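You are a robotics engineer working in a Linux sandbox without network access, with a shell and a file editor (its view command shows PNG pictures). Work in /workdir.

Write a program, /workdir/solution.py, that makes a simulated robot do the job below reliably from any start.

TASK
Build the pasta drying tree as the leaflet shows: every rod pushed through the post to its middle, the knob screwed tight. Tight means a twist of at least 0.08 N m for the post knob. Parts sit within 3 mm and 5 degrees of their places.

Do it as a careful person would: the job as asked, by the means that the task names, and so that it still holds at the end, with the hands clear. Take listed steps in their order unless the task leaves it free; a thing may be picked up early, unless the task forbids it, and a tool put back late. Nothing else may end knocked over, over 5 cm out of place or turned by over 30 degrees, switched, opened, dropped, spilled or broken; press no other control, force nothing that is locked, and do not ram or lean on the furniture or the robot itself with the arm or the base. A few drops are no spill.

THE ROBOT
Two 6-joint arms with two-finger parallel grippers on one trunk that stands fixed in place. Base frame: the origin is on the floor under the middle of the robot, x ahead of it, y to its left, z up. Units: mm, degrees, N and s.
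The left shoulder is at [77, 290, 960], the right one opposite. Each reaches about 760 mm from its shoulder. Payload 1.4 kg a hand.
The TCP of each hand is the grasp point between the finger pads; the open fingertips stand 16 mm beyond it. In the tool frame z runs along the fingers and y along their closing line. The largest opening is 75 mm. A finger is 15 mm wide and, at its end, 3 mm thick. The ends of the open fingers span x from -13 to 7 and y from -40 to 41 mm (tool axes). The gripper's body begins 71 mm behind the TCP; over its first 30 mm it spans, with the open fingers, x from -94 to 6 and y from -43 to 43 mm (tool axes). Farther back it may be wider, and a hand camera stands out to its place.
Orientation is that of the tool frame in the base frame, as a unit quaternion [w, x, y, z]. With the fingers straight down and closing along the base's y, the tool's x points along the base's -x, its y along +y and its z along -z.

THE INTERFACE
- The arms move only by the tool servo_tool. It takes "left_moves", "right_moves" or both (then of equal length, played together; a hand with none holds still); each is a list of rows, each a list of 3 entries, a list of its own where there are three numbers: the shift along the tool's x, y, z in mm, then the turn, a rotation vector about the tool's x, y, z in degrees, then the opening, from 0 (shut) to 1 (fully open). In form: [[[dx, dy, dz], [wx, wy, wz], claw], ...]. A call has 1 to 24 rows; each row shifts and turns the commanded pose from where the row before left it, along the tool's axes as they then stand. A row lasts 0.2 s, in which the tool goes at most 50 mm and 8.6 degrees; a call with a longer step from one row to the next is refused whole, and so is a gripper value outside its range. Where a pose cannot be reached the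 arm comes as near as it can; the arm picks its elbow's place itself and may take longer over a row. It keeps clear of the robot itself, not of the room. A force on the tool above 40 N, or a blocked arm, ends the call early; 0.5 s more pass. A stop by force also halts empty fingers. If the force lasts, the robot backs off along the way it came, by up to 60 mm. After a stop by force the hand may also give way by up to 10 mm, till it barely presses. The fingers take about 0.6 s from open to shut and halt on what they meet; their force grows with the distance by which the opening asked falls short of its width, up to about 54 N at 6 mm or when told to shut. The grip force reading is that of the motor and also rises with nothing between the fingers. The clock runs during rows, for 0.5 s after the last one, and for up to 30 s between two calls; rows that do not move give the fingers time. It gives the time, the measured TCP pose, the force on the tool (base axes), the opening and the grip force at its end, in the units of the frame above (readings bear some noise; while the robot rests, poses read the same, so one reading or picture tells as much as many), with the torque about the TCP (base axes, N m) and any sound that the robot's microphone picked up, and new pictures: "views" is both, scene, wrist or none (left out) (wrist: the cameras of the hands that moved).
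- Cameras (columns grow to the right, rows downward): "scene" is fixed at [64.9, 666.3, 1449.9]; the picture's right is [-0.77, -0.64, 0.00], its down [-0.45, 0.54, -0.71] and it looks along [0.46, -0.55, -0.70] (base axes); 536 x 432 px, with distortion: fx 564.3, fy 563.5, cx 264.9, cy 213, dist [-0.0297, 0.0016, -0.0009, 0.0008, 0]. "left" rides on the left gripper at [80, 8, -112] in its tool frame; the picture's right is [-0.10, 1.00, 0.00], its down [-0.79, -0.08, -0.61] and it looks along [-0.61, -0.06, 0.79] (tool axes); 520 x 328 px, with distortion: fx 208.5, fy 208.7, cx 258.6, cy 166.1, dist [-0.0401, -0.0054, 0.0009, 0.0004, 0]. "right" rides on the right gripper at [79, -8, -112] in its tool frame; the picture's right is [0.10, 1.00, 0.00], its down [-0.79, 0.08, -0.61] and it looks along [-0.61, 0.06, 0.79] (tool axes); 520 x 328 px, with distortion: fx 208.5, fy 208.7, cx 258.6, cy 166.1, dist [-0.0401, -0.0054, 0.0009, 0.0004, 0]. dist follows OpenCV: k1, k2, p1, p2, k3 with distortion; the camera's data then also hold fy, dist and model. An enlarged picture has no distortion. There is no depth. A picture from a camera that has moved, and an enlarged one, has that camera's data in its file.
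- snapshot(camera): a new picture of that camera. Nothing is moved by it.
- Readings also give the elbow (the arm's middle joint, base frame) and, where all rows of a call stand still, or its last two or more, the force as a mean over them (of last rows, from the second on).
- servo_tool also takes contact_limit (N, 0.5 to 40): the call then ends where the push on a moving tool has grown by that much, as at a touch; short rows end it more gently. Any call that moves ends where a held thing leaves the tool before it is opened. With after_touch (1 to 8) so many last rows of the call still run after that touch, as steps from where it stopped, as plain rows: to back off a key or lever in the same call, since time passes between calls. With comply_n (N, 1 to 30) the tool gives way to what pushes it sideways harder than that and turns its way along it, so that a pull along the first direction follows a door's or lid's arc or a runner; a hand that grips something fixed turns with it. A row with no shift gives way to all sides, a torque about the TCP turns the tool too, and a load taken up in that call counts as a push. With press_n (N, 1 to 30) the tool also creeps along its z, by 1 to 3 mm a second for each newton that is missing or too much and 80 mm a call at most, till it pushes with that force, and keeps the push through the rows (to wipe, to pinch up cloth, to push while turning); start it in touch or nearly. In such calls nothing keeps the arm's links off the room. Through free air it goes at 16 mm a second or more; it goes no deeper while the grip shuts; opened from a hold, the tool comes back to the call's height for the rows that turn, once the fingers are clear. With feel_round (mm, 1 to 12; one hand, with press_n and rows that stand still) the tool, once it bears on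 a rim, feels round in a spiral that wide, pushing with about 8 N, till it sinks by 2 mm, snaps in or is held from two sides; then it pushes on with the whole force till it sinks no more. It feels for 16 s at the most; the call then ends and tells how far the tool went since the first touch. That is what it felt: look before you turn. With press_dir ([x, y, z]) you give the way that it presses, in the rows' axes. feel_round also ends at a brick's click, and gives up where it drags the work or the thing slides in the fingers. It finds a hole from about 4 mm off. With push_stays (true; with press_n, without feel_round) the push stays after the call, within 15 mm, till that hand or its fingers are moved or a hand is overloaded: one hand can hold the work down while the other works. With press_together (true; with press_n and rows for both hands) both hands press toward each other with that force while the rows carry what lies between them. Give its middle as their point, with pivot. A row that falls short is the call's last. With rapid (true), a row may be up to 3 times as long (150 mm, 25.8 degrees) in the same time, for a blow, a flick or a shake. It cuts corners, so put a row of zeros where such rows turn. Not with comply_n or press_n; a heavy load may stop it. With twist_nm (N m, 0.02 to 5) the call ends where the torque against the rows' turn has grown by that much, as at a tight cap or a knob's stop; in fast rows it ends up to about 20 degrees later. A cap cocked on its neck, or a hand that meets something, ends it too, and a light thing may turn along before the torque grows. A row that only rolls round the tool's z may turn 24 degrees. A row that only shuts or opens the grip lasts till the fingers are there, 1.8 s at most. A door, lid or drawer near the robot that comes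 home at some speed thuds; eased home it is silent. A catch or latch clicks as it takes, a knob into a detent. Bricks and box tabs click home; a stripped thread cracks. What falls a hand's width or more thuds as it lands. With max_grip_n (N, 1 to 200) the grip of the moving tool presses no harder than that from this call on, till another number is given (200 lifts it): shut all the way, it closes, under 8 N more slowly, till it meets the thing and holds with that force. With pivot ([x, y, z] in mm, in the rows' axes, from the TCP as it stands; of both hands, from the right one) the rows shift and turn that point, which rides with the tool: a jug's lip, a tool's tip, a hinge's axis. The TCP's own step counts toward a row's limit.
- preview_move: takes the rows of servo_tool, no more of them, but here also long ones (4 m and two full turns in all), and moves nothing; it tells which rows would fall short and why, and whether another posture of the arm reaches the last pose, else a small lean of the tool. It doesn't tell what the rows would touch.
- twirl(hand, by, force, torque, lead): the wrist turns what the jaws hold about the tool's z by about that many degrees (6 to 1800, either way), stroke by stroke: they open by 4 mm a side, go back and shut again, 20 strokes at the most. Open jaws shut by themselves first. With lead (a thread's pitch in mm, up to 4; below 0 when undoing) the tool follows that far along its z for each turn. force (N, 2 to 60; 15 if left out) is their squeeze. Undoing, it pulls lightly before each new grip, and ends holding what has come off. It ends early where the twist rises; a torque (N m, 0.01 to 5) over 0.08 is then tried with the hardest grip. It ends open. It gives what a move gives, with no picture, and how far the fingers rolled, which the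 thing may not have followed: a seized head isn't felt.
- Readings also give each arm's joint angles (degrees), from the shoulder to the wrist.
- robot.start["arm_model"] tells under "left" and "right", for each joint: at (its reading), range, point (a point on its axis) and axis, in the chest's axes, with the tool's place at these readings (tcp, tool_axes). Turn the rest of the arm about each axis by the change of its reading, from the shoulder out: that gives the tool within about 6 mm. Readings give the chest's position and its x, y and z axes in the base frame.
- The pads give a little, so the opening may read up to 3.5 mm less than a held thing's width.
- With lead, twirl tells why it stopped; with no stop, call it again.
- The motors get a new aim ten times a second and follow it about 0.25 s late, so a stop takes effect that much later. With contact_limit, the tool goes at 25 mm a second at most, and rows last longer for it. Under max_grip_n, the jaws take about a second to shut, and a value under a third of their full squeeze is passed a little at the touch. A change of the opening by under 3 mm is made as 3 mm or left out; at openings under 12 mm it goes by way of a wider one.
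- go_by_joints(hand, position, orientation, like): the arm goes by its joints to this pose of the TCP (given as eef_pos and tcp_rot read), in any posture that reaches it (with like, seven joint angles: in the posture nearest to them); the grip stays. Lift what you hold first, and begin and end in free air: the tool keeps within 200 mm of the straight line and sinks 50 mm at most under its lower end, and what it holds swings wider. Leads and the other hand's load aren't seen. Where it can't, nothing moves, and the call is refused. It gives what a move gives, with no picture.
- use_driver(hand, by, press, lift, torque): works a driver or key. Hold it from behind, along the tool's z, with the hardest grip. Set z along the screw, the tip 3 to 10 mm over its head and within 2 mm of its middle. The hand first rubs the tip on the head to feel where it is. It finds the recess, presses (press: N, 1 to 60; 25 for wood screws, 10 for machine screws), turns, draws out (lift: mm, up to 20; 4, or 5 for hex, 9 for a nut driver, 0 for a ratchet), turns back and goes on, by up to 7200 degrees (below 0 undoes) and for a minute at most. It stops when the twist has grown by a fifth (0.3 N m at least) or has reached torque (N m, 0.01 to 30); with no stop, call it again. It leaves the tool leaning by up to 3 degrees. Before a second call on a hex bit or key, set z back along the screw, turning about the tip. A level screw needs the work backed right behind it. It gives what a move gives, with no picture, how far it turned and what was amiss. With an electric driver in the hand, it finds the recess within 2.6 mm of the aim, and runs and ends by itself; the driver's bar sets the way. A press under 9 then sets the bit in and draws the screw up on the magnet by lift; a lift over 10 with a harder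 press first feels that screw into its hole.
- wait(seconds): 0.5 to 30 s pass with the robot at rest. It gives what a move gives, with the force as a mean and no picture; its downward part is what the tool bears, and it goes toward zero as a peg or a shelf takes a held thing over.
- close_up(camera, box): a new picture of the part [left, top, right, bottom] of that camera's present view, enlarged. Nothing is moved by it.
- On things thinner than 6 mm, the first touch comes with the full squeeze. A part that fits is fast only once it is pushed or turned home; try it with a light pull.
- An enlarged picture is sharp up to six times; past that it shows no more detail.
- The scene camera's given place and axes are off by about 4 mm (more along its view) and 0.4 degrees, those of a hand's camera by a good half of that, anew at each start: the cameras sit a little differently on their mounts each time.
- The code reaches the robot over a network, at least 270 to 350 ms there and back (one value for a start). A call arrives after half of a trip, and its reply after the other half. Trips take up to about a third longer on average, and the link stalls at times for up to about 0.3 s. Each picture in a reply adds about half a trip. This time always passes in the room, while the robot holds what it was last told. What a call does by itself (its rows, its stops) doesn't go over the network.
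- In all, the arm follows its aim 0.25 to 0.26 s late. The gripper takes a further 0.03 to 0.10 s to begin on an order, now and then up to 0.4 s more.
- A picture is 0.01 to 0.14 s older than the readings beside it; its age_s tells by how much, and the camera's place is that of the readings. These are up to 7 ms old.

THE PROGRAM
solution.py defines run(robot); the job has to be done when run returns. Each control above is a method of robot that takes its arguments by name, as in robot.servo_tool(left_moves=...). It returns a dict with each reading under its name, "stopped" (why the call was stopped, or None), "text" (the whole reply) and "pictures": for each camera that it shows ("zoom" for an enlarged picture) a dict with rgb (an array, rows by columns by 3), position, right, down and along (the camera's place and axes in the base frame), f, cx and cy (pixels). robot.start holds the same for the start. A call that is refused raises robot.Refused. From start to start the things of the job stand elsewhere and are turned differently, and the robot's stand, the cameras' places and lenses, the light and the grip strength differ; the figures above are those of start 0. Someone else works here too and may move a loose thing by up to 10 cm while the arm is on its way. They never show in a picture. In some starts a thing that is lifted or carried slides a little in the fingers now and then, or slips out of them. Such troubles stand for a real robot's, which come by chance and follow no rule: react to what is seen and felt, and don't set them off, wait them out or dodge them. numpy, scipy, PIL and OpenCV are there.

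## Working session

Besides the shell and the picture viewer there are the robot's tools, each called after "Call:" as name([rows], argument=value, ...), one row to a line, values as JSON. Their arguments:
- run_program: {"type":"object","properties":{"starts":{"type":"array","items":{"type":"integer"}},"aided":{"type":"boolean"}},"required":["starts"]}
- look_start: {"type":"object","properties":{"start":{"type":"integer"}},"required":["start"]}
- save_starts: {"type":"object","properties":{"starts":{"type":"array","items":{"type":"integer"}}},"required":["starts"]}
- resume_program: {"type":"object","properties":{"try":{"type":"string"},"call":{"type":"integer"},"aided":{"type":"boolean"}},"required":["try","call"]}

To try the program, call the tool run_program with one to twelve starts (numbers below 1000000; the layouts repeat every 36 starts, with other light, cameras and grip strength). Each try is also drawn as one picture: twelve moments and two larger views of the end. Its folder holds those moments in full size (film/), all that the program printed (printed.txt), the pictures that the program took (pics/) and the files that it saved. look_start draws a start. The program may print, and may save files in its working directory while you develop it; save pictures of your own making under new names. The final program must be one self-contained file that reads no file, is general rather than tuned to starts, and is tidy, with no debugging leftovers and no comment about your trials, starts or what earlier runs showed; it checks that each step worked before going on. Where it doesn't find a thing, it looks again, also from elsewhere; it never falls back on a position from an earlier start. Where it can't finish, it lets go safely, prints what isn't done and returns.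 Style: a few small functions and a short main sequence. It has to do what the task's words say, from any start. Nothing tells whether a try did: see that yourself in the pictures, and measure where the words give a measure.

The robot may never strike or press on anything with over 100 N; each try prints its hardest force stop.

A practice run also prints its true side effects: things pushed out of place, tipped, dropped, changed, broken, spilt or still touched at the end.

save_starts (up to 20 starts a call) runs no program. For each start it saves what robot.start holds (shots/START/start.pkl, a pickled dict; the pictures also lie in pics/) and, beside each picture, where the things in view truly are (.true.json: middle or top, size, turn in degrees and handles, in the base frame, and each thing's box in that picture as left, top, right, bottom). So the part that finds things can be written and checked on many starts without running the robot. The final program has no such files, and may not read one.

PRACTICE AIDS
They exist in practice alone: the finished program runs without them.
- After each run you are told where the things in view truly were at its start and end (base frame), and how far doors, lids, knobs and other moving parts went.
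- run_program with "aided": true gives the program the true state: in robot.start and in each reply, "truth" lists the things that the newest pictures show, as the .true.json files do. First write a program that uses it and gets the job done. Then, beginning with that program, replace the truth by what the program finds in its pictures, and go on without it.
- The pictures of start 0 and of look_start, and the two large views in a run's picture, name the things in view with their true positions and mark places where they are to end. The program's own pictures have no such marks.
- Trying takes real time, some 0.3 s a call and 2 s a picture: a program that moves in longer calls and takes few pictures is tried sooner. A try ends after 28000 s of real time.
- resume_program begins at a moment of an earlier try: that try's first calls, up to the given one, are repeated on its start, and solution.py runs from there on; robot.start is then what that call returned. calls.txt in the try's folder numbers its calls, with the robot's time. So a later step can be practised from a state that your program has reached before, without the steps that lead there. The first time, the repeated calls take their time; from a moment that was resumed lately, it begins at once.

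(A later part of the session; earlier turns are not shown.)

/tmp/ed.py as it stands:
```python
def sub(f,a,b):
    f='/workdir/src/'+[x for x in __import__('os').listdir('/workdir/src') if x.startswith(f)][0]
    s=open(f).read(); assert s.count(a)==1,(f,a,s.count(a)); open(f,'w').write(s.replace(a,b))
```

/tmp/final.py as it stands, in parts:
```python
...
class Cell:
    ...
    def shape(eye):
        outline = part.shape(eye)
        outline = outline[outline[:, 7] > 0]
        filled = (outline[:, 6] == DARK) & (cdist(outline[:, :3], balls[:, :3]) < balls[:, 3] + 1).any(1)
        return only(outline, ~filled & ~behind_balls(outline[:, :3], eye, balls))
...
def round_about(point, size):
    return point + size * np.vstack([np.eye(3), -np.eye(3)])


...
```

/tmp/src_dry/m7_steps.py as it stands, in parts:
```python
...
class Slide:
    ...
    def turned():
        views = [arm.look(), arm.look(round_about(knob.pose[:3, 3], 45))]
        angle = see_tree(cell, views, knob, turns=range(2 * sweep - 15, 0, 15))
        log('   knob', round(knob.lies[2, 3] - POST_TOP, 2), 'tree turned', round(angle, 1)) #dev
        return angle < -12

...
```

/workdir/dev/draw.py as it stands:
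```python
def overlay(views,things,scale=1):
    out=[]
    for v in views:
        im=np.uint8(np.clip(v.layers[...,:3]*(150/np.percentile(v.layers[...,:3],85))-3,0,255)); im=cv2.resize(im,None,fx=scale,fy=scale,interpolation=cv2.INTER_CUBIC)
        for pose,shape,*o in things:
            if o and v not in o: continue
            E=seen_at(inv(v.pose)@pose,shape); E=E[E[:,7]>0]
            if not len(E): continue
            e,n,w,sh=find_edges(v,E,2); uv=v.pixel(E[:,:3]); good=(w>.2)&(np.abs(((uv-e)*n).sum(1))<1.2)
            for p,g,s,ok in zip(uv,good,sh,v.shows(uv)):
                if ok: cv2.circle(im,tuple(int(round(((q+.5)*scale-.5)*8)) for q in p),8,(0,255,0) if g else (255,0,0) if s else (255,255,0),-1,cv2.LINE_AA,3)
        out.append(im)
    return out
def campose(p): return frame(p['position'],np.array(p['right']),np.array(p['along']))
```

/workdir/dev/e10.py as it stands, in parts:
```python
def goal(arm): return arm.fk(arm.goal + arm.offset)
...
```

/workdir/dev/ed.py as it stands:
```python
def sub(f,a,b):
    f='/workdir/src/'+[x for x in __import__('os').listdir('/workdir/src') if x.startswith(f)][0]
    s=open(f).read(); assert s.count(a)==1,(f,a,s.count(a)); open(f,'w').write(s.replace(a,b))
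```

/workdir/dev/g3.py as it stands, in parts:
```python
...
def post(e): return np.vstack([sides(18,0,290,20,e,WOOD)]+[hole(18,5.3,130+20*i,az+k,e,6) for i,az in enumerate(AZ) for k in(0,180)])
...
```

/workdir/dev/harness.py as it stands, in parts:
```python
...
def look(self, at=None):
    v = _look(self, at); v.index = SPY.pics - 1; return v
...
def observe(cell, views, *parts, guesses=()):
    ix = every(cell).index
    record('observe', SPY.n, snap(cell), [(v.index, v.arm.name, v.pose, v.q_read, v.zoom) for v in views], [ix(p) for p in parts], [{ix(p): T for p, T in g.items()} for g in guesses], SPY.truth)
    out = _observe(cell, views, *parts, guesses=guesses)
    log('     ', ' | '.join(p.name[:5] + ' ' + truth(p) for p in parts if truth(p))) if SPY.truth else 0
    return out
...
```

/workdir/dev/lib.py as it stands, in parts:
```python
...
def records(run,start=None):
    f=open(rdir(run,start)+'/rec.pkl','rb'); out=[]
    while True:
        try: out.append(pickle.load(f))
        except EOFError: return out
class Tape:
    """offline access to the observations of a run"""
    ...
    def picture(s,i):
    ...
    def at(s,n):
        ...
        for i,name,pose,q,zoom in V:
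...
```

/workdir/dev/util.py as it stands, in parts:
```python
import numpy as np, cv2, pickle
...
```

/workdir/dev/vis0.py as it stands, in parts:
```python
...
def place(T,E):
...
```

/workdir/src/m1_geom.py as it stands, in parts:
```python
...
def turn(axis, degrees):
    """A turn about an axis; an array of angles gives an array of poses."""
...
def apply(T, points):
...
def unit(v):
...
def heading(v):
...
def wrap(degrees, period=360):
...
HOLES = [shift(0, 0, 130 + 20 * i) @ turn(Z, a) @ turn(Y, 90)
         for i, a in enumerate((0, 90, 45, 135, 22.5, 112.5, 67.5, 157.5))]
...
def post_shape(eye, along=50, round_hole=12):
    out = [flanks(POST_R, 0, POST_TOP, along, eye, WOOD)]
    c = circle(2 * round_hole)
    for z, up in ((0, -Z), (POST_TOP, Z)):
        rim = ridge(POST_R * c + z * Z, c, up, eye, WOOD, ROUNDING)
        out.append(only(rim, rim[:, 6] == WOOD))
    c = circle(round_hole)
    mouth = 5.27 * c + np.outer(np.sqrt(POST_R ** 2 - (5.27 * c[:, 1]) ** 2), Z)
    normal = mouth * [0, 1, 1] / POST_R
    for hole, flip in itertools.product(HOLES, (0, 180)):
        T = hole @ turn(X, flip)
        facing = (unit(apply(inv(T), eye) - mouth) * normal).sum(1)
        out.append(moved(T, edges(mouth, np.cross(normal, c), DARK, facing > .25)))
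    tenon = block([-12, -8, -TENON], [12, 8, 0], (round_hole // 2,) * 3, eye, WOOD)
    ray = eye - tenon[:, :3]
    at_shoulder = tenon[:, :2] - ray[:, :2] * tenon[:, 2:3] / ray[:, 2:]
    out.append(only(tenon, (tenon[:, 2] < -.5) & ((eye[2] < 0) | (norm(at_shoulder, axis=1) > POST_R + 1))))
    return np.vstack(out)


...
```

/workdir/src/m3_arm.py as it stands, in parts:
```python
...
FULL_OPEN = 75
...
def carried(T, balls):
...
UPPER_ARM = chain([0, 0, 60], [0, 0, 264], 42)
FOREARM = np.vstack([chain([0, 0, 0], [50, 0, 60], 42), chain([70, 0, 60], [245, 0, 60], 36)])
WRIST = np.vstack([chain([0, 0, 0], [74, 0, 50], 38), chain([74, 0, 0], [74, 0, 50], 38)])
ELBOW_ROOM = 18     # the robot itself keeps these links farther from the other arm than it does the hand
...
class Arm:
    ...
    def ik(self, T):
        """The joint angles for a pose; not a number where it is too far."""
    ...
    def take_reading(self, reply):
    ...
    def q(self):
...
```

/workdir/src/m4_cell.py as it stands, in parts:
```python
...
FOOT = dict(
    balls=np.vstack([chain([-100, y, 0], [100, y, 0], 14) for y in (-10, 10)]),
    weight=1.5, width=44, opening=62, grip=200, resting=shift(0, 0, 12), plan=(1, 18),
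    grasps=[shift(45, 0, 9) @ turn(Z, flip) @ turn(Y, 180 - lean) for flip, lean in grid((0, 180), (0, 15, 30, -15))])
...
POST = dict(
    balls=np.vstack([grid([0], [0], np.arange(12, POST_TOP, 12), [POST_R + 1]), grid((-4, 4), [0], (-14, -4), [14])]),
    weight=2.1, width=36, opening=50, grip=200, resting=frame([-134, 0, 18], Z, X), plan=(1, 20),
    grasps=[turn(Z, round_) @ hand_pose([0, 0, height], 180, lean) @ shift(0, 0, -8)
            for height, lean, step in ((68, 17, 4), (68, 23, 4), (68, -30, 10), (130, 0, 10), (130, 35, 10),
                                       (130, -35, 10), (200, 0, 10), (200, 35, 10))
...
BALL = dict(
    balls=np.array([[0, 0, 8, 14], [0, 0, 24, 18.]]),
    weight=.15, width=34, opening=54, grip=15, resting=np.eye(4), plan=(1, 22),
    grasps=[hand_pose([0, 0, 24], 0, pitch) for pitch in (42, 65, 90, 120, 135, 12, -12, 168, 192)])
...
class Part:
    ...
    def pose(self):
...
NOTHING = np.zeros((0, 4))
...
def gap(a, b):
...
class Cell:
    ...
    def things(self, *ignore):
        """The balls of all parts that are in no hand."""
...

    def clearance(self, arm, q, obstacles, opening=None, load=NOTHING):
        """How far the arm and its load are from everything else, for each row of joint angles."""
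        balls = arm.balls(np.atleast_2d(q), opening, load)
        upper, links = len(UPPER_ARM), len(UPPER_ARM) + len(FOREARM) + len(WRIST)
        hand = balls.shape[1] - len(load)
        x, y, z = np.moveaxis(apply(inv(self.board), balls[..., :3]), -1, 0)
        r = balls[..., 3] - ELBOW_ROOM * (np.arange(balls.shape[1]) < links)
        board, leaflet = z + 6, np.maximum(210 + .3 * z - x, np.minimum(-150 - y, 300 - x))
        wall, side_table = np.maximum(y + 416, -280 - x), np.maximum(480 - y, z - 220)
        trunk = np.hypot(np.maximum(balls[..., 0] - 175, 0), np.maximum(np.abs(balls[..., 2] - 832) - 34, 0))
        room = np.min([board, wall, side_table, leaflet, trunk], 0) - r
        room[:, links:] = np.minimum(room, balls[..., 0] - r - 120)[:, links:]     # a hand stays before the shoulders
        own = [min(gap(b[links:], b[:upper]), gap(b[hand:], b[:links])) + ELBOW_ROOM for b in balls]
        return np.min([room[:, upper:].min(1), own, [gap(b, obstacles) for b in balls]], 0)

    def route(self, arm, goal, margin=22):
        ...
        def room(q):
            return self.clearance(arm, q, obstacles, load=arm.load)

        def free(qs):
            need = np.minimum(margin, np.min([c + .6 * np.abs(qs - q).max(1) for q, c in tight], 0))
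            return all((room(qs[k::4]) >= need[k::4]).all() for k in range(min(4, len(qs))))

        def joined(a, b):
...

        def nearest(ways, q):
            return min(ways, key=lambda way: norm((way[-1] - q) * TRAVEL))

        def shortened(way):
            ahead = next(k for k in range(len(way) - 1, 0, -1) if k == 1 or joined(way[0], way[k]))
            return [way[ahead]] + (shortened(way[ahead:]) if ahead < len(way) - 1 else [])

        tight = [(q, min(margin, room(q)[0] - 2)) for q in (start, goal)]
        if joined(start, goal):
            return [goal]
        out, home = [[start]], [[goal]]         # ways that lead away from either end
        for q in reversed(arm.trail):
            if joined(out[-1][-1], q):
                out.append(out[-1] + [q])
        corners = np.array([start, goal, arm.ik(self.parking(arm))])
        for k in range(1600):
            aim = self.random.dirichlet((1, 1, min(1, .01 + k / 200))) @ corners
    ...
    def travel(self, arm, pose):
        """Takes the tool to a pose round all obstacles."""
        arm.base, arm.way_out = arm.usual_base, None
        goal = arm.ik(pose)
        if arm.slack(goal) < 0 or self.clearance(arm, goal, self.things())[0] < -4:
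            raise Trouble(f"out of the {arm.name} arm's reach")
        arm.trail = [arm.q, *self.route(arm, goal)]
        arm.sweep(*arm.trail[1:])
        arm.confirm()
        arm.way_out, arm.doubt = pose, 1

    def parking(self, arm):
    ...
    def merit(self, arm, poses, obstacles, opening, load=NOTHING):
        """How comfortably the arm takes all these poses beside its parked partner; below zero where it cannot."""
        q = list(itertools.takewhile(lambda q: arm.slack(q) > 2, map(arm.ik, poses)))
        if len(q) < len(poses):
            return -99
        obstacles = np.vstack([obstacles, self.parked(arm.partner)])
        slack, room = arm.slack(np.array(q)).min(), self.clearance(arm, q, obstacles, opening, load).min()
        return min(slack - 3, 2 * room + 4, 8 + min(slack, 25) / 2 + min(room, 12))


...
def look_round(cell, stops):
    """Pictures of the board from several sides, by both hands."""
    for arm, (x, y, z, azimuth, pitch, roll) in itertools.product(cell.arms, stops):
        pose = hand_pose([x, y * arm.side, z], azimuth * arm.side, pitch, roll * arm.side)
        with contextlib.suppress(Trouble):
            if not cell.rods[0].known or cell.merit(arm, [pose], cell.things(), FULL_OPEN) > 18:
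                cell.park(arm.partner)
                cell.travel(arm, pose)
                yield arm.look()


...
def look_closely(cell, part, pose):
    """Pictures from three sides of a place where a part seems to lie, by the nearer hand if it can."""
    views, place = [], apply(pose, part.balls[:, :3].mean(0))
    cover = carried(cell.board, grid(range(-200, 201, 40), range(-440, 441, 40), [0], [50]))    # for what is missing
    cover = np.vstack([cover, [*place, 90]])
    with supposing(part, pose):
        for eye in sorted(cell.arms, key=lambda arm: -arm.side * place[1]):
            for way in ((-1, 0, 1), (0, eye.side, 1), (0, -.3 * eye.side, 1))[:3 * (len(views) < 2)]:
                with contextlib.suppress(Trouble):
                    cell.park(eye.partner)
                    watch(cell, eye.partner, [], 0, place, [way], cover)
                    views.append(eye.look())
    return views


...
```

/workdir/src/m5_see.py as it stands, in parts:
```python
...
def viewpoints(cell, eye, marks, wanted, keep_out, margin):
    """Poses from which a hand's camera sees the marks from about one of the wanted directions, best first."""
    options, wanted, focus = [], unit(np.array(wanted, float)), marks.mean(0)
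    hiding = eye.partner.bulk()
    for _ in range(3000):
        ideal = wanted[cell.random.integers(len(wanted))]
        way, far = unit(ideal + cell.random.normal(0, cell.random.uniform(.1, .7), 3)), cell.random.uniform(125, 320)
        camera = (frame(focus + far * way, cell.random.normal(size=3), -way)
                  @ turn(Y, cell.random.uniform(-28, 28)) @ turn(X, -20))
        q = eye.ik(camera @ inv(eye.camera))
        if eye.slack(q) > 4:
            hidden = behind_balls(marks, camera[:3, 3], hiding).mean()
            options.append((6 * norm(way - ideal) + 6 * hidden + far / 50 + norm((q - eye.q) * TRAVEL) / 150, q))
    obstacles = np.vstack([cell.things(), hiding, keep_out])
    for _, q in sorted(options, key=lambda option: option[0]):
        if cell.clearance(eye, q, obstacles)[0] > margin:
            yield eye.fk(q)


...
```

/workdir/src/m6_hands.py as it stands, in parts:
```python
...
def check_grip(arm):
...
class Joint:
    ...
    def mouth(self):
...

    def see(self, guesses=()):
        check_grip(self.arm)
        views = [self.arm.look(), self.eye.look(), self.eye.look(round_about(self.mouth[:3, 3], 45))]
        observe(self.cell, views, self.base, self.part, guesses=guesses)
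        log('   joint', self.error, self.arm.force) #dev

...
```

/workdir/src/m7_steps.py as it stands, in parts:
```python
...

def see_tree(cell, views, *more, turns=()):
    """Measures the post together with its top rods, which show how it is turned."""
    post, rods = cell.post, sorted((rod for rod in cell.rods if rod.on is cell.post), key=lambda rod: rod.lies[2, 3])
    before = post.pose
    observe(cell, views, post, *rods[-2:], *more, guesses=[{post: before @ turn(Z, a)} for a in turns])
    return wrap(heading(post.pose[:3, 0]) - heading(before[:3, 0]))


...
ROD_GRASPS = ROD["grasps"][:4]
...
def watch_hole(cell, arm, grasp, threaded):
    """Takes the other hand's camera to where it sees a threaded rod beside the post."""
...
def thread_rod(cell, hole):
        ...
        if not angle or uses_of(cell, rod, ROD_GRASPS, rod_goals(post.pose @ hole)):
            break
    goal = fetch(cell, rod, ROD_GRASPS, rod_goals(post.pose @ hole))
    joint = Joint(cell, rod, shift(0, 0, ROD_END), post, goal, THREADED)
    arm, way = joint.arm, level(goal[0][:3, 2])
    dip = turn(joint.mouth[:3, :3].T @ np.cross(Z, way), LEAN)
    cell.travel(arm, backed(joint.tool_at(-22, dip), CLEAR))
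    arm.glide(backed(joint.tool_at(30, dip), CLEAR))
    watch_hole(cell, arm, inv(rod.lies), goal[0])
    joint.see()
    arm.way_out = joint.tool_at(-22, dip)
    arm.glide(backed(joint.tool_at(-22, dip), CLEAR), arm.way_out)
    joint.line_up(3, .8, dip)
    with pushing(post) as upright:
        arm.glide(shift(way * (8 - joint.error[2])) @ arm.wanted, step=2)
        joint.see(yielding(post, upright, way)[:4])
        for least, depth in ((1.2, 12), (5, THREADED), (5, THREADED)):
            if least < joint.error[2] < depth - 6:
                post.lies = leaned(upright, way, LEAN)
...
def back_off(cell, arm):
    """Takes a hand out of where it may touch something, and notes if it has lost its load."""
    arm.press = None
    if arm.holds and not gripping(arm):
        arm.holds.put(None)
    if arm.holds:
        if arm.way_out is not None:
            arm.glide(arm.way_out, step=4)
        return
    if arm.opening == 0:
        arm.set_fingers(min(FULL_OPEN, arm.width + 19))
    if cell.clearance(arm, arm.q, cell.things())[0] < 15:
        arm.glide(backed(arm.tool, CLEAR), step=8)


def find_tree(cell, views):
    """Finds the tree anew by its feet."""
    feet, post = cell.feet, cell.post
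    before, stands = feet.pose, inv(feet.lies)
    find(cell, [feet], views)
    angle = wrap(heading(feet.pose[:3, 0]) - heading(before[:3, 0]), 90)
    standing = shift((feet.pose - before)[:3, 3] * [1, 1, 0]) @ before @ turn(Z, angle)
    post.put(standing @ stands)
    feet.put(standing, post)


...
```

View /tmp/v.jpg

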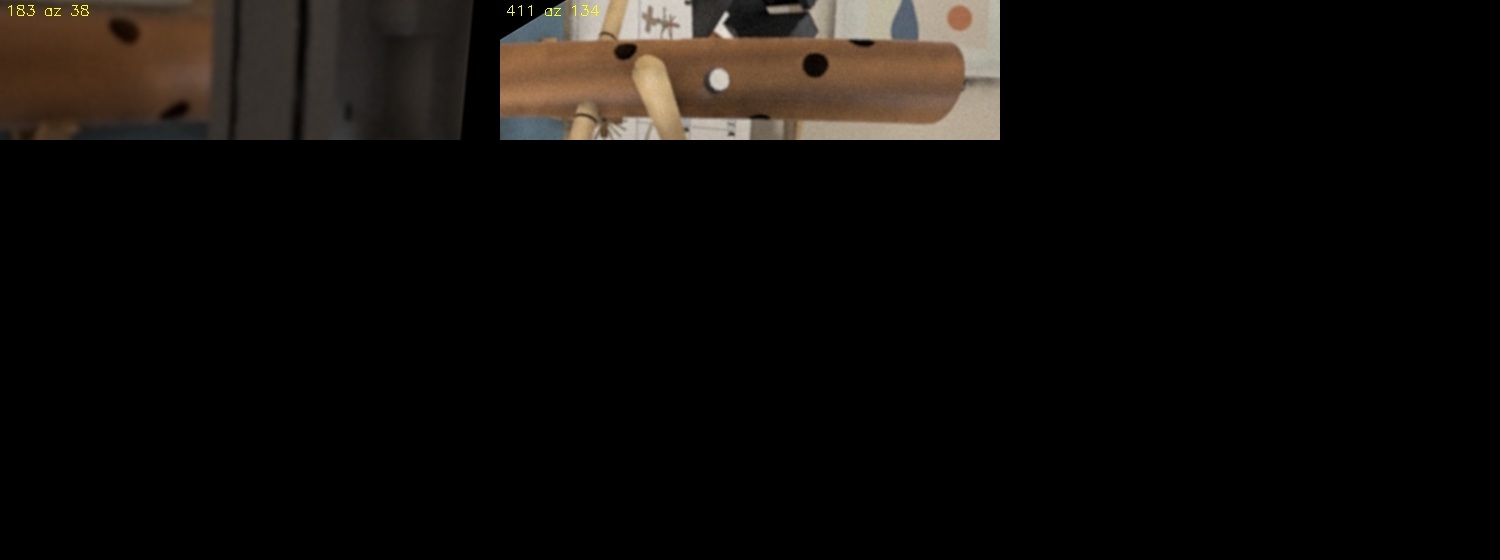

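```bash
cd /workdir; for d in 038_start13 041_start49 042_start85; do echo $d; grep -c "rod at" runs/$d/log.txt; grep -n "TROUBLE" runs/$d/log.txt | tail -3 | cut -c1-150; tail -2 runs/$d/printed.txt; done; cat > /tmp/a.py <<'E'
exec(open('/workdir/dev/lib.py').read())
for d in sorted(glob.glob('/workdir/runs/049*'))+['/workdir/runs/038_start13']:
    run,s=int(d.split('/')[-1][:3]),d.split('start')[-1]
    R=[r for r in records(run,s) if r[0]=='call'][:80]
    rods=set(); post=None
    for r in R:
        for t in r[4].get('truth',[]):
            if 'rod' in t['name']: rods.add(tuple(t['centre']))
            if 'drilled' in t['name']: post=t
    print(s,int(s)%36,len(rods),post['size'],sorted(set(int(r[1]) for r in rods)))
E
python3 /tmp/a.py; ls shots | tr '\n' ' '
```

```text
038_start13
24
041_start49
59
863:[1492] TROUBLE the knob missed the stud run_knob_down:2153 set_knob:2090
886:[1525] TROUBLE the knob missed the stud run_knob_down:2153 set_knob:2090
1148:[1837] TROUBLE the rod is not where it was true_rods:2063 trim_rod:2043 observe:2343 observe:1334
the knob missed the stud
the rod is not where it was
042_start85
0
173:[552] TROUBLE the left arm was stopped: the held thing left the tool mount_cross_foot:1781 lay_lower_foot:1771 set_aside:1558 pick:2463 pick:1505 
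200:[607] TROUBLE the left arm was stopped: the held thing left the tool mount_cross_foot:1782 slot_in:1719 travel:969 sweep:778 play:711 halt:721
216:[644] TROUBLE the left arm was stopped: the held thing left the tool mount_cross_foot:1782 slot_in:1719 travel:969 sweep:778 play:711 halt:721
the left arm was stopped: the held thing left the tool
FAILED mount the cross foot
108 0 8 [36.0, 36.0, 324.0] [-312, -272, -232, -192, -152, 318, 358, 398]
110 2 8 [36.0, 36.0, 324.0] [-344, -304, -264, -224, -184, 286, 326, 366]
112 4 8 [36.0, 36.0, 324.0] [-373, -333, -293, -253, -213, 257, 297, 337]
113 5 8 [36.0, 36.0, 324.0] [-364, -324, -284, -244, -204, 266, 306, 346]
115 7 8 [36.0, 36.0, 324.0] [-469, -429, -389, -349, -309, 161, 201, 241]
118 10 8 [36.0, 36.0, 324.0] [-315, -275, -235, -195, -155, 315, 355, 395]
119 11 8 [36.0, 36.0, 324.0] [-379, -339, -299, -259, -219, 251, 291, 331]
121 13 8 [36.0, 36.0, 324.0] [-368, -328, -288, -248, -208, 262, 302, 342]
122 14 8 [36.0, 36.0, 324.0] [-327, -287, -247, -207, -167, 303, 343, 383]
123 15 8 [36.0, 36.0, 324.0] [-341, -301, -261, -221, -181, 289, 329, 369]
125 17 8 [36.0, 36.0, 324.0] [-408, -368, -328, -288, -248, 222, 262, 302]
127 19 8 [36.0, 36.0, 324.0] [-385, -345, -305, -265, -225, 245, 285, 325]
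13 13 8 [36.0, 36.0, 324.0] [-368, -328, -288, -248, -208, 262, 302, 342]
0 1 10 11 12 13 14 15 16 17 18 19 2 3 4 5 6 7 8 9 
```

```bash
cd /workdir; grep "rod at" runs/038_start13/log.txt | tail -8 | cut -c1-120; tail -3 runs/038_start13/log.txt | cut -c1-200;  grep "rod at" runs/041_start49/log.txt | tail -8 | cut -c1-120; cat > /tmp/b.py <<'E'
exec(open('/workdir/dev/lib.py').read())
ims=[]
for run,s in [(38,13),(41,49),(49,121),(49,122),(49,123),(49,119)]:
  t=Tape(run,s); k=0
  for n in sorted(t.obs):
    if n>900 or k>=3: break
    try: c,views,parts,g=t.at(n)
    except Exception as e: print(run,s,repr(e)[:80]); break
    if c.post not in parts: continue
    for v in views:
        if v.zoom>1.01: continue
        u=apply(inv(v.pose)@c.post.pose,[[0,0,200],[0,0,290]]); p=t.picture(v.index)
        xy=np.array([p['cx'],p['cy']])+p['f']*u[:,:2]/u[:,2:]
        az=heading(apply(inv(c.post.pose),v.pose[:3,3]))
        if (u[:,2]>30).all() and (xy>0).all() and (xy<[520,328]).all() and norm(xy[0]-xy[1])>60 and abs(wrap(az-157.5,180))<45 and k<3:
            d=unit(xy[1]-xy[0]); L=norm(xy[1]-xy[0]); sc=L/300
            M=np.column_stack([d*sc,np.array([-d[1],d[0]])*sc,xy[0]-100*sc*d-70*sc*np.array([-d[1],d[0]])])
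            im=cv2.warpAffine(p['rgb'][:,:,::-1].copy(),M,(500,140),flags=cv2.WARP_INVERSE_MAP|cv2.INTER_CUBIC)
            cv2.putText(im,'%s %d az %d'%(s,n,az),(5,15),0,.5,(0,255,255),1); ims.append(im); k+=1
while len(ims)%3: ims.append(ims[0]*0)
cv2.imwrite('/tmp/v.jpg',np.vstack([np.hstack(ims[k:k+3]) for k in range(0,len(ims),3)]))
E
python3 /tmp/b.py
```

```text
[1432]    rod at 170 stray -0.5 +- 0.18 true -1.0
[1432]    rod at 150 stray 0.6 +- 0.12 true 1.4
[1432]    rod at 210 stray -1.7 +- 0.13 true -1.7
[1432]    rod at 250 stray 1.0 +- 0.13 true 1.0
[1432]    rod at 230 stray 1.0 +- 0.10 true 1.4
[1432]    rod at 130 stray -1.1 +- 0.12 true -0.6
[1432]    rod at 190 stray 1.7 +- 0.12 true 2.0
[1432]    rod at 270 stray 1.6 +- 0.14 true 2.2
[1432]    rod at 270 stray 1.6 +- 0.14 true 2.2
[1432] === checkpoint 16 call 1432 t 2229.1 real 1886 cpu 219
[1432] === DONE
[2043]    rod at 130 stray 1.4 +- 0.17 true 2.0
[2043]    rod at 150 stray -1.2 +- 0.17 true -1.0
[2043]    rod at 230 stray -0.1 +- 0.20 true -0.0
[2043]    rod at 170 stray 1.1 +- 0.11 true 1.4
[2043]    rod at 210 stray 0.8 +- 0.11 true 1.0
[2043]    rod at 190 stray -1.7 +- 0.14 true -1.4
[2043]    rod at 270 stray -0.2 +- 0.20 true 0.0
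[2043]    rod at 250 stray -0.4 +- 0.16 true -0.0
```

View /tmp/v.jpg

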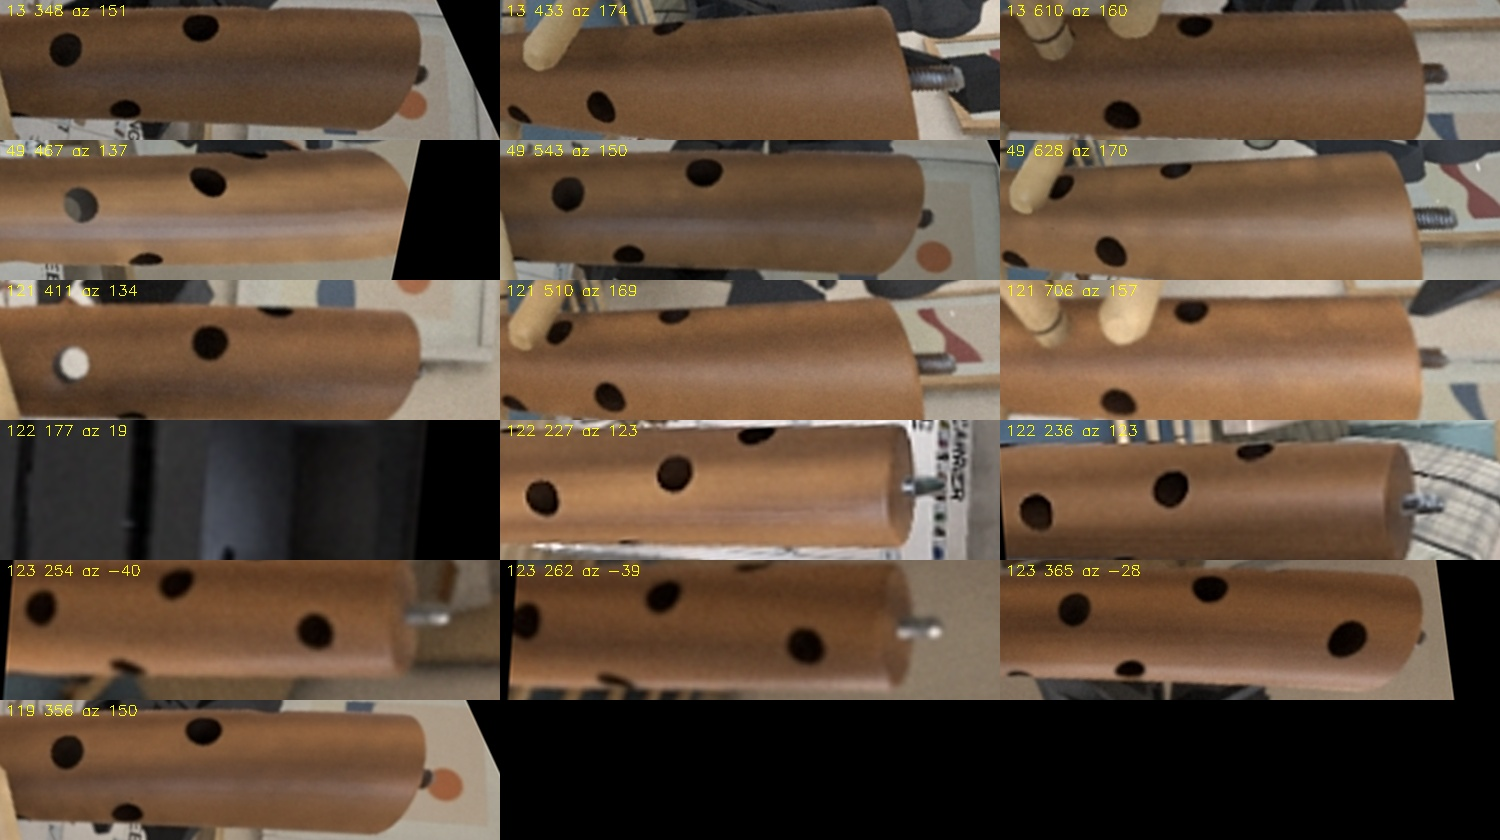

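```bash
cd /workdir; cat > /tmp/a.py <<'E'
exec(open('/workdir/dev/lib.py').read())
t=Tape(49,121)
c,views,parts,g=t.at(932)
def rooms(self, arm, q, obstacles, opening=None, load=NOTHING):
        balls = arm.balls(np.atleast_2d(q), opening, load)
        upper, links = len(UPPER_ARM), len(UPPER_ARM) + len(FOREARM) + len(WRIST)
        hand = balls.shape[1] - len(load)
        x, y, z = np.moveaxis(apply(inv(self.board), balls[..., :3]), -1, 0)
        r = balls[..., 3] - ELBOW_ROOM * (np.arange(balls.shape[1]) < links)
        board, leaflet = z + 6, np.maximum(210 + .3 * z - x, np.minimum(-150 - y, 300 - x))
        wall, side_table = np.maximum(y + 416, -280 - x), np.maximum(480 - y, z - 220)
        trunk = np.hypot(np.maximum(balls[..., 0] - 175, 0), np.maximum(np.abs(balls[..., 2] - 832) - 34, 0))
        room = np.min([board, wall, side_table, leaflet, trunk], 0) - r
        room[:, links:] = np.minimum(room, balls[..., 0] - r - 120)[:, links:]     # a hand stays before the shoulders
        own = [min(gap(b[links:], b[:upper]), gap(b[hand:], b[:links])) + ELBOW_ROOM for b in balls]
        return np.array([room[:, upper:].min(1), own, [gap(b, obstacles) for b in balls]]).round().ravel()
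a=c.left
for k in (933,944,948):
    a.take_reading(t.calls[k][2]); print(k,rooms(c,a,a.q,c.things(),load=a.load),rooms(c,a,a.q,c.things()))
for a in c.arms:
  for part,gs in ((c.rods[0],ROD_GRASPS),(c.cross,FOOT['grasps']),(c.post,POST['grasps'][::20]),(c.knob,BALL['grasps'][:2])):
    print(a.name,part.name,[int(rooms(c,a,a.ik(c.parking(a)),c.things(),load=carried(inv(g),part.balls)).min()) for g in gs])
E
python3 /tmp/a.py; grep -n "class Fit" -A75 src/m2*.py | cut -d- -f2- | cut -c1-150
```

```text
933 [101. 131.  18.] [101. 251.  18.]
944 [-31. 113.  33.] [ 40. 113.  33.]
948 [ 34.  77. -11.] [165.  77. -11.]
left rod [6, 6, 6, 6]
left cross foot [-15, -22, -19, 0, 6, 6, 6, 6]
left post [6, 6, 6, 6, 6, 6, -12, 6, -8, -19]
left knob [6, 6]
right rod [6, 6, 6, 6]
right cross foot [-15, -22, -19, 0, 6, 6, 6, 6]
right post [6, 6, 6, 6, 6, 6, -13, 6, -7, -19]
right knob [6, 6]
147:class Fit:
    """Parameters x that lay the things of a model on the edges in some views.

    model(x) lists (pose, shape) pairs, or (pose, shape, view, ...) for what only some views show.
    x is drawn to zero with the given spread; reaches say how far edges are sought in each round.
    """

    def __init__(self, views, model, spread, reaches, first=0):
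        self.x = np.zeros(len(spread)) + first
        prior = np.diag(1 / np.square(np.maximum(spread, 1e-3)))
        for reach in reaches:
            r, weight, shows, widths, J, self.owner = self.linearise(views, model, reach)
            step = np.zeros(len(spread))
            for scale in np.geomspace(widths / (1 if reach > 3 else 2), np.maximum(.6, widths / 8), 6):
                w = weight / (1 + ((r + J @ step) / scale) ** 2) ** 2
                self.information = J.T @ (J * w[:, None]) + prior
                step = -np.linalg.solve(self.information, J.T @ (w * r) + prior @ self.x)
            self.x = self.x + step
        self.good = (weight > .2) & (np.abs(r + J @ step) < 1.2)
        self.count, self.shows = self.good.sum(), shows | self.good
        self.share = self.count / max(1, self.shows.sum())
        self.score = self.count - .3 * self.shows.sum()
        self.poses = [thing[0] for thing in model(self.x)]

    def linearise(self, views, model, reach):
        nudged = [model(self.x + d) for d in 1e-3 * np.eye(len(self.x))]
        out = []
        for view, (k, (pose, shape, *only_in)) in itertools.product(views, enumerate(model(self.x))):
            if only_in and view not in only_in:
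                continue
            poses = inv(view.pose) @ np.array([pose] + [things[k][0] for things in nudged])
            outline = seen_at(poses[0], shape)
            keep = (outline[:, 7] > 0) & (outline[:, 2] > 20) & view.shows(view.pixel(outline[:, :3]))
            outline = outline[keep] if keep.any() else outline[:1]
            pixels = np.clip(reach * view.focal[0] / np.median(outline[:, 2]), 2, 50)
            edge, normal, weight, shows = find_edges(view, outline, pixels)
            steps, blur = poses @ inv(poses[0]), np.hypot(.95, .3 * view.zoom)
            uv = view.pixel(outline[:, :3] @ steps[:, :3, :3].transpose(0, 2, 1) + steps[:, None, :3, 3])
            r = ((uv - edge) * normal).sum(-1) * (weight > 0) / blur
            ones = np.ones(len(weight), int)
            out.append((r[0], weight, shows, ones * pixels / blur, (r[1:] - r[0]).T / 1e-3, ones * k))
        return [np.concatenate(column) for column in zip(*out)]

    def support(self, *things):
        """How many edge points of these things were found, and how many are in view."""
        mine = np.isin(self.owner, things)
        return self.good[mine].sum(), self.shows[mine].sum()


CELL = 4
MAP_X, MAP_Y = np.arange(60, 800, CELL), np.arange(-640, 640, CELL)
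MAP = grid(MAP_X, MAP_Y, [0])


def plan_view(view, z):
    """The picture's colour classes as a map of the level z."""
    return view.colours((MAP + z * Z).reshape(len(MAP_X), -1, 3))


def best_matches(plan, template, extent, yaws, count=1):
    """Poses at which a template (a function of x and y) agrees best with a map, best first."""
    ticks = np.arange(-extent, extent + 1, CELL)
    cells = grid(ticks, ticks, [0])
    scores = []
    for yaw in yaws:
        kernel = template(*apply(turn(Z, -yaw), cells).T[:2]).reshape(len(ticks), len(ticks), -1)
        scores.append(sum(cv2.filter2D(np.float32(plan[..., c]), -1, np.float32(kernel[..., c]),
                                       borderType=cv2.BORDER_CONSTANT) for c in range(plan.shape[2])))
    scores, found = np.array(scores), []
    for _ in range(count):
        k, i, j = np.unravel_index(scores.argmax(), scores.shape)
        found.append(shift(MAP_X[i], MAP_Y[j], 0) @ turn(Z, yaws[k]))
        scores[:, max(0, i - 8):i + 9, max(0, j - 8):j + 9] = -np.inf
    return found
```

```bash
cd /workdir; cat > /tmp/a.py <<'E'
exec(open('/workdir/dev/lib.py').read())
for d in sorted(glob.glob('/workdir/runs/0[34]*')):
    run,s=int(d.split('/')[-1][:3]),d.split('start')[-1]
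    if run<33 or not os.path.exists(d+'/rec.pkl'): continue
    try: R=[r for r in records(run,s) if r[0]=='call']
    except Exception as e: continue
    last={}; out=[]; hands=None
    for _,n,name,args,r in R:
        if 'left_eef_pos' in r: hands=np.array([r['left_eef_pos'],r['right_eef_pos']]); tt=r['t']
        for t in r.get('truth',[]):
            k=t['name']
            if k not in('lower foot','cross foot','post knob','drilled post'): continue
            c=np.array(t['centre'])
            if k in last and hands is not None:
                c0,y0,n0,h0=last[k]
                if norm(c-c0)>22 and abs(c[2]-c0[2])<2 and t['tilt']<3 and min(norm(hands-c,axis=1).min(),norm(h0-c0,axis=1).min())>70 and n-n0<25 and (k!='drilled post' or c[2]>900) and (k=='drilled post' or c[2]<775):
                    out.append('%s %d-%d t%d d%s yaw%+d'%(k[:7],n0,n,tt,(c-c0)[:2].astype(int).tolist(),wrap(t['yaw']-y0)))
            if hands is not None: last[k]=c,t['yaw'],n,hands
    if out: print(run,s,len(R),out[:4])
E
python3 /tmp/a.py | cut -c1-230
```

```text
34 16 377 ['lower f 75-76 t182 d[-89, -8] yaw+8']
34 3 1424 ['lower f 1037-1038 t1729 d[-15, 37] yaw+1', 'cross f 1037-1038 t1729 d[-15, 37] yaw+1']
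35 16 2329 ['lower f 690-691 t1126 d[-8, 26] yaw+1', 'cross f 690-691 t1126 d[-8, 26] yaw+1']
35 3 1242 ['lower f 55-56 t148 d[28, -58] yaw-4']
38 15 206 ['lower f 75-76 t182 d[70, 46] yaw+3']
38 5 1541 ['lower f 118-119 t285 d[-17, -56] yaw+0']
39 1 1636 ['lower f 82-83 t202 d[14, -34] yaw+0', 'lower f 83-84 t202 d[9, -22] yaw+0']
39 10 1715 ['post kn 1085-1086 t1791 d[63, -28] yaw+0']
39 11 1504 ['cross f 95-96 t220 d[88, 33] yaw+0']
41 39 424 ['post kn 274-275 t515 d[1, -25] yaw+12']
41 50 2011 ['lower f 115-116 t218 d[68, -73] yaw+2']
41 54 585 ['cross f 100-101 t195 d[-19, -59] yaw-1']
42 75 2091 ['lower f 78-79 t149 d[60, -54] yaw+0']
42 80 649 ['lower f 287-288 t494 d[-10, -38] yaw+1']
42 85 647 ['lower f 189-190 t319 d[-5, -29] yaw-1', 'lower f 190-191 t321 d[-5, -29] yaw+0']
49 113 1630 ['post kn 306-307 t547 d[48, 31] yaw+4']
49 121 2330 ['cross f 1043-1044 t1858 d[24, 25] yaw-31']
49 127 1696 ['lower f 82-83 t165 d[-53, -18] yaw+0']
```

```bash
cd /workdir; cat > /tmp/p.py <<'E'
exec(open('/workdir/dev/ed.py').read())
sub('m1','''    for hole, flip in itertools.product(HOLES, (0, 180)):
''','''    for hole, flip in itertools.product(HOLES[:-1], (0, 180)):      # the top one shows on one side only
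''')
sub('m4','''    def clearance(self, arm, q, obstacles, opening=None, load=NOTHING):
        """How far the arm and its load are from everything else, for each row of joint angles."""
''','''    def gaps(self, arm, q, obstacles, opening=None, load=NOTHING):
        """How far the arm and its load are from the room, from itself and from obstacles, for each row of q."""
''')
sub('m4','''        return np.min([room[:, upper:].min(1), own, [gap(b, obstacles) for b in balls]], 0)
''','''        return np.array([room[:, upper:].min(1), own, [gap(b, obstacles) for b in balls]])

    def clearance(self, arm, q, obstacles, opening=None, load=NOTHING):
        return self.gaps(arm, q, obstacles, opening, load).min()
''')
sub('m4','''            return self.clearance(arm, q, obstacles, load=arm.load)
''','''            return self.gaps(arm, q, obstacles, load=arm.load)
''')
sub('m4','''            return all((room(qs[k::4]) >= need[k::4]).all() for k in range(min(4, len(qs))))
''','''            return all((room(qs[k::4]) >= need[:, k::4]).all() for k in range(min(4, len(qs))))
''')
sub('m4','''        tight = [(q, min(margin, room(q)[0] - 2)) for q in (start, goal)]
''','''        tight = [(q, np.maximum(room(q).min(), np.minimum(room(q), 10)) - 2) for q in (start, goal)]
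''')
sub('m4','''self.clearance(arm, goal, self.things())[0] < -4''','''self.clearance(arm, goal, self.things()) < -4''')
sub('m4','''self.clearance(arm, q, obstacles, opening, load).min()
        return min(slack''','''self.clearance(arm, q, obstacles, opening, load)
        return min(slack''')
sub('m4','''        for eye in sorted(cell.arms, key=lambda arm: -arm.side * place[1]):''','''        for eye in sorted(cell.arms, key=lambda arm: (bool(arm.holds), -arm.side * place[1])):''')
sub('m4','''by the nearer hand if it can."""''','''by the nearer empty hand if it can."""''')
sub('m4','''            if not cell.rods[0].known or cell.merit(arm, [pose], cell.things(), FULL_OPEN) > 18:''','''            if not cell.rods[0].known or cell.merit(arm, [pose], cell.things(), FULL_OPEN, arm.load) > 18:''')
sub('m5','''        if cell.clearance(eye, q, obstacles)[0] > margin:''','''        if cell.clearance(eye, q, obstacles, load=eye.load) > margin:''')
sub('m7','''cell.clearance(arm, arm.q, cell.things())[0] < 15''','''cell.clearance(arm, arm.q, cell.things()) < 15''')
sub('m7','''def see_tree(cell, views, *more, turns=()):
    """Measures the post together with its top rods, which show how it is turned."""
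    post, rods = cell.post, sorted((rod for rod in cell.rods if rod.on is cell.post), key=lambda rod: rod.lies[2, 3])
    before = post.pose
    observe(cell, views, post, *rods[-2:], *more, guesses=[{post: before @ turn(Z, a)} for a in turns])
''','''def top_rods(cell):
    return sorted((rod for rod in cell.rods if rod.on is cell.post), key=lambda rod: rod.lies[2, 3])[-2:]


def see_tree(cell, views, *more, turns=()):
    """Measures the post together with its top rods, which show how it is turned."""
    post, before = cell.post, cell.post.pose
    observe(cell, views, post, *top_rods(cell), *more, guesses=[{post: before @ turn(Z, a)} for a in turns])
''')
sub('m6','''    def see(self, guesses=()):
        check_grip(self.arm)
        views = [self.arm.look(), self.eye.look(), self.eye.look(round_about(self.mouth[:3, 3], 45))]
        observe(self.cell, views, self.base, self.part, guesses=guesses)
''','''    def see(self, guesses=(), also=()):
        check_grip(self.arm)
        views = [self.arm.look(), self.eye.look(), self.eye.look(round_about(self.mouth[:3, 3], 45))]
        observe(self.cell, views, self.base, *also, self.part, guesses=guesses)
''')
sub('m7','''    watch_hole(cell, arm, inv(rod.lies), goal[0])
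    joint.see()
''','''    watch_hole(cell, arm, inv(rod.lies), goal[0])
    joint.see(also=top_rods(cell))
''')
sub('m7','''    """Finds the tree anew by its feet."""
    feet, post = cell.feet, cell.post
''','''    """Finds the tree anew: where it was, or else by its feet."""
    feet, post = cell.feet, cell.post
    if post.misses < 3:
        with contextlib.suppress(Missing):
            return see_tree(cell, views, turns=(-16, -8, 8, 16))
''')
E
python3 /tmp/p.py; grep -n "clearance(" src/*.py | cut -c1-160; cat dev/harness.py | head -120
```

```text
src/m4_cell.py:124:    def clearance(self, arm, q, obstacles, opening=None, load=NOTHING):
src/m4_cell.py:175:        if arm.slack(goal) < 0 or self.clearance(arm, goal, self.things()) < -4:
src/m4_cell.py:206:        slack, room = arm.slack(np.array(q)).min(), self.clearance(arm, q, obstacles, opening, load)
src/m5_see.py:149:        if cell.clearance(eye, q, obstacles, load=eye.load) > margin:
src/m7_steps.py:529:    if cell.clearance(arm, arm.q, cell.things()) < 15:


# ---------------------------------------------------------------- dev harness
import pickle, time, traceback, os
np.set_printoptions(precision=1, suppress=True, linewidth=220)
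cv2.setNumThreads(1)
def log(*a): print('[%d]' % SPY.n, *a, file=open('log.txt', 'a'))
def where(): return ' '.join('%s:%d' % (f.name, f.lineno) for f in traceback.extract_tb(__import__('sys').exc_info()[2])[1:])
def record(*a): pickle.dump(a, open('rec.pkl', 'ab'))
class Spy:
    def __init__(s, robot, n=0):
        global SPY
        SPY = s; s.__dict__.update(r=robot, start=robot.start, first=robot.start, Refused=robot.Refused, n=n, last=robot.start, truth=[], pics=0, t0=time.time())
        s.note(robot.start)
    def note(s, r):
        new = r.get('truth') or []
        if new:
            names = {t['name'] for t in new}
            s.truth = new + [t for t in s.truth if t['name'] not in names]
    def __getattr__(s, name):
        if name.startswith('__'): raise AttributeError(name)
        def f(**k):
            r = getattr(s.r, name)(**k); s.n += 1; s.note(r)
            for p in r.get('pictures', {}).values(): p['index'] = s.pics; s.pics += 1
            record('call', s.n, name, k, {a: b for a, b in r.items() if a != 'pictures'})
            if 'left_eef_pos' in r:
                s.last = r
                more = [l for l in r['text'].split('\n') if l.strip() and not l.startswith(('left_', 'right_', 'chest', 't:')) and 'joints allow' not in l]
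                if more and name == 'servo_tool': log('   said', more)
            return r
        return f
NAMES = dict(post='drilled post', knob='post knob', rod='drying rod', **{'pair of feet': 'cross foot'})
def truth(part):
    T = [t for t in SPY.truth if t['name'] == NAMES.get(part.name, part.name)]
    if not T: return ''
    mid = apply(part.pose, [0, 0, dict(post=140, knob=19).get(part.name, 0)]) if part.known else np.zeros(3)
    t = min(T, key=lambda t: norm((t['centre'] - mid) * ([.05, .05, 1] if isinstance(part.on, Part) else 1)))
    return 'true %s y%d t%d err %s' % (np.array(t['centre'], int), t['yaw'], t['tilt'], (mid - t['centre']).round(0))
def every(cell): return [cell.lower, cell.cross, cell.post, cell.knob] + cell.rods + [cell.feet]
def snap(cell):
    def ref(o): return None if o is None else o.name if isinstance(o, Arm) else every(cell).index(o)
    arms = [{k: v for k, v in a.__dict__.items() if k not in ('robot', 'lens', 'holds', 'partner')} for a in cell.arms]
    more = {k: v for k, v in cell.__dict__.items() if isinstance(v, (np.ndarray, int, float))}
    more['pushed_'] = cell.post.pushed; more['extra_'] = [(p.taken, p.strayed, p.misses) for p in every(cell)]; more['scene_'] = cell.scene.first.pose
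    more['holds'] = [p.last_hold and (p.last_hold[0].name, p.last_hold[1]) for p in every(cell)]
    return arms, [(p.lies, ref(p.on), p.askew, p in cell.parts) for p in every(cell)], more
def unsnap(cell, state):
    arms, parts, more = state
    for a, d in zip(cell.arms, arms): a.__dict__.update(d); a.holds = None
    cell.parts = [p for p, s in zip(every(cell), parts) if s[3]]
    for p, (lies, on, p.askew, _) in zip(every(cell), parts):
        p.lies, p.on = lies, None if on is None else getattr(cell, on) if isinstance(on, str) else every(cell)[on]
        if isinstance(on, str): p.on.holds = p
    for p, h in zip(every(cell), more.get('holds', [])): p.last_hold = h and (getattr(cell, h[0]), h[1])
    for p, e in zip(every(cell), more.get('extra_', [])): p.taken, p.strayed, p.misses = e
    cell.scene.first.pose = more.get('scene_', cell.scene.first.pose)
    cell.__dict__.update(more); cell.post.pushed = more.get('pushed_', False)
_look = Arm.look
def look(self, at=None):
    v = _look(self, at); v.index = SPY.pics - 1; return v
Arm.look = look
_observe = observe
def observe(cell, views, *parts, guesses=()):
    ix = every(cell).index
    record('observe', SPY.n, snap(cell), [(v.index, v.arm.name, v.pose, v.q_read, v.zoom) for v in views], [ix(p) for p in parts], [{ix(p): T for p, T in g.items()} for g in guesses], SPY.truth)
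    out = _observe(cell, views, *parts, guesses=guesses)
    log('     ', ' | '.join(p.name[:5] + ' ' + truth(p) for p in parts if truth(p))) if SPY.truth else 0
    return out
def true_offset(rod, post):
    R = [t for t in SPY.truth if t['name'] == 'drying rod']; P = [t for t in SPY.truth if t['name'] == 'drilled post']
    if not R or not P: return ''
    r = min(R, key=lambda t: norm((t['centre'] - rod.pose[:3, 3]) * [.05, .05, 1]))
    axis = P[0]['centre'] + post.pose[:3, 2] * (rod.lies[2, 3] - 140)
    return 'true %.1f' % ((r['centre'] - axis) @ rod.pose[:3, 2])
def noted(views, fit, start, scores):
    txt = []
    for thing, pose in fit.state.items():
        pivot = freedom(thing)[0]
        txt.append('%s %s' % (thing.name[:5], untwist(inv(pivot) @ pose @ inv(start[thing]) @ pivot)))
    log('  obs', ' '.join(txt), ' '.join('%d/%d' % fit.support(k) for k in range(len(fit.pairs))), scores[:16])
    show('obs', views, fit.things)
def show(name, views, things=(), scale=1, cols=3):
    ims = overlay(views, things, scale)
    h = max(i.shape[0] for i in ims); w = max(i.shape[1] for i in ims); cols = min(cols, len(ims))
    out = np.zeros((h * ((len(ims) + cols - 1) // cols), w * cols, 3), np.uint8)
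    for k, im in enumerate(ims): out[k // cols * h:k // cols * h + im.shape[0], k % cols * w:k % cols * w + im.shape[1]] = im
    cv2.imwrite('o%04d_%s.jpg' % (SPY.n, name), out[:, :, ::-1], [1, 88])
def checkpoint(cell, name, **extra):
    pickle.dump((SPY.n, SPY.first, snap(cell), extra), open('ck_%s.pkl' % name, 'wb'))
    log('=== checkpoint', name, 'call', SPY.n, 't', SPY.last['t'], 'real', int(time.time() - SPY.t0), 'cpu', int(time.process_time()))
def restore(robot, path):
    if ' ' in path:
        def miss(p):
            arms = pickle.load(open('/workdir/runs/' + p, 'rb'))[2][0]
            return sum(norm(a['as_read'][:3, 3] - robot.start[a['name'] + '_eef_pos']) for a in arms)
        path = min(path.split(), key=miss); print('resumed', path)
    n, first, state, extra = pickle.load(open('/workdir/runs/' + path, 'rb'))
    spy = Spy(robot, n); spy.__dict__.update(start=first, first=first); cell = Cell(spy); unsnap(cell, state)
    record('start', first)
    return cell, extra
def fresh(robot):
    record('start', robot.start)
    return Cell(Spy(robot))
def guarded(f):
    def run(robot):
        try: f(robot)
        except Exception: log('CRASH', traceback.format_exc())
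    return run
def go(robot, resume=None, last=99):
    cell, x = restore(robot, resume) if resume else (fresh(robot), dict(step=0))
    for k, (name, step) in list(enumerate(STEPS))[x['step']:last + 1]:
        checkpoint(cell, str(k), step=k); log('=== STEP', k, name)
        if not attempt(cell, step):
            log('=== FAILED', name); print('FAILED', name); break
    else:
        checkpoint(cell, str(k + 1), step=k + 1); log('=== DONE')
    withdraw(cell)
def midway(robot, cases, last=99):
    """cases: (run dir, call, step); takes up the state of the last look before that call, and begins with a trouble"""
    for d, call, step in cases:
```

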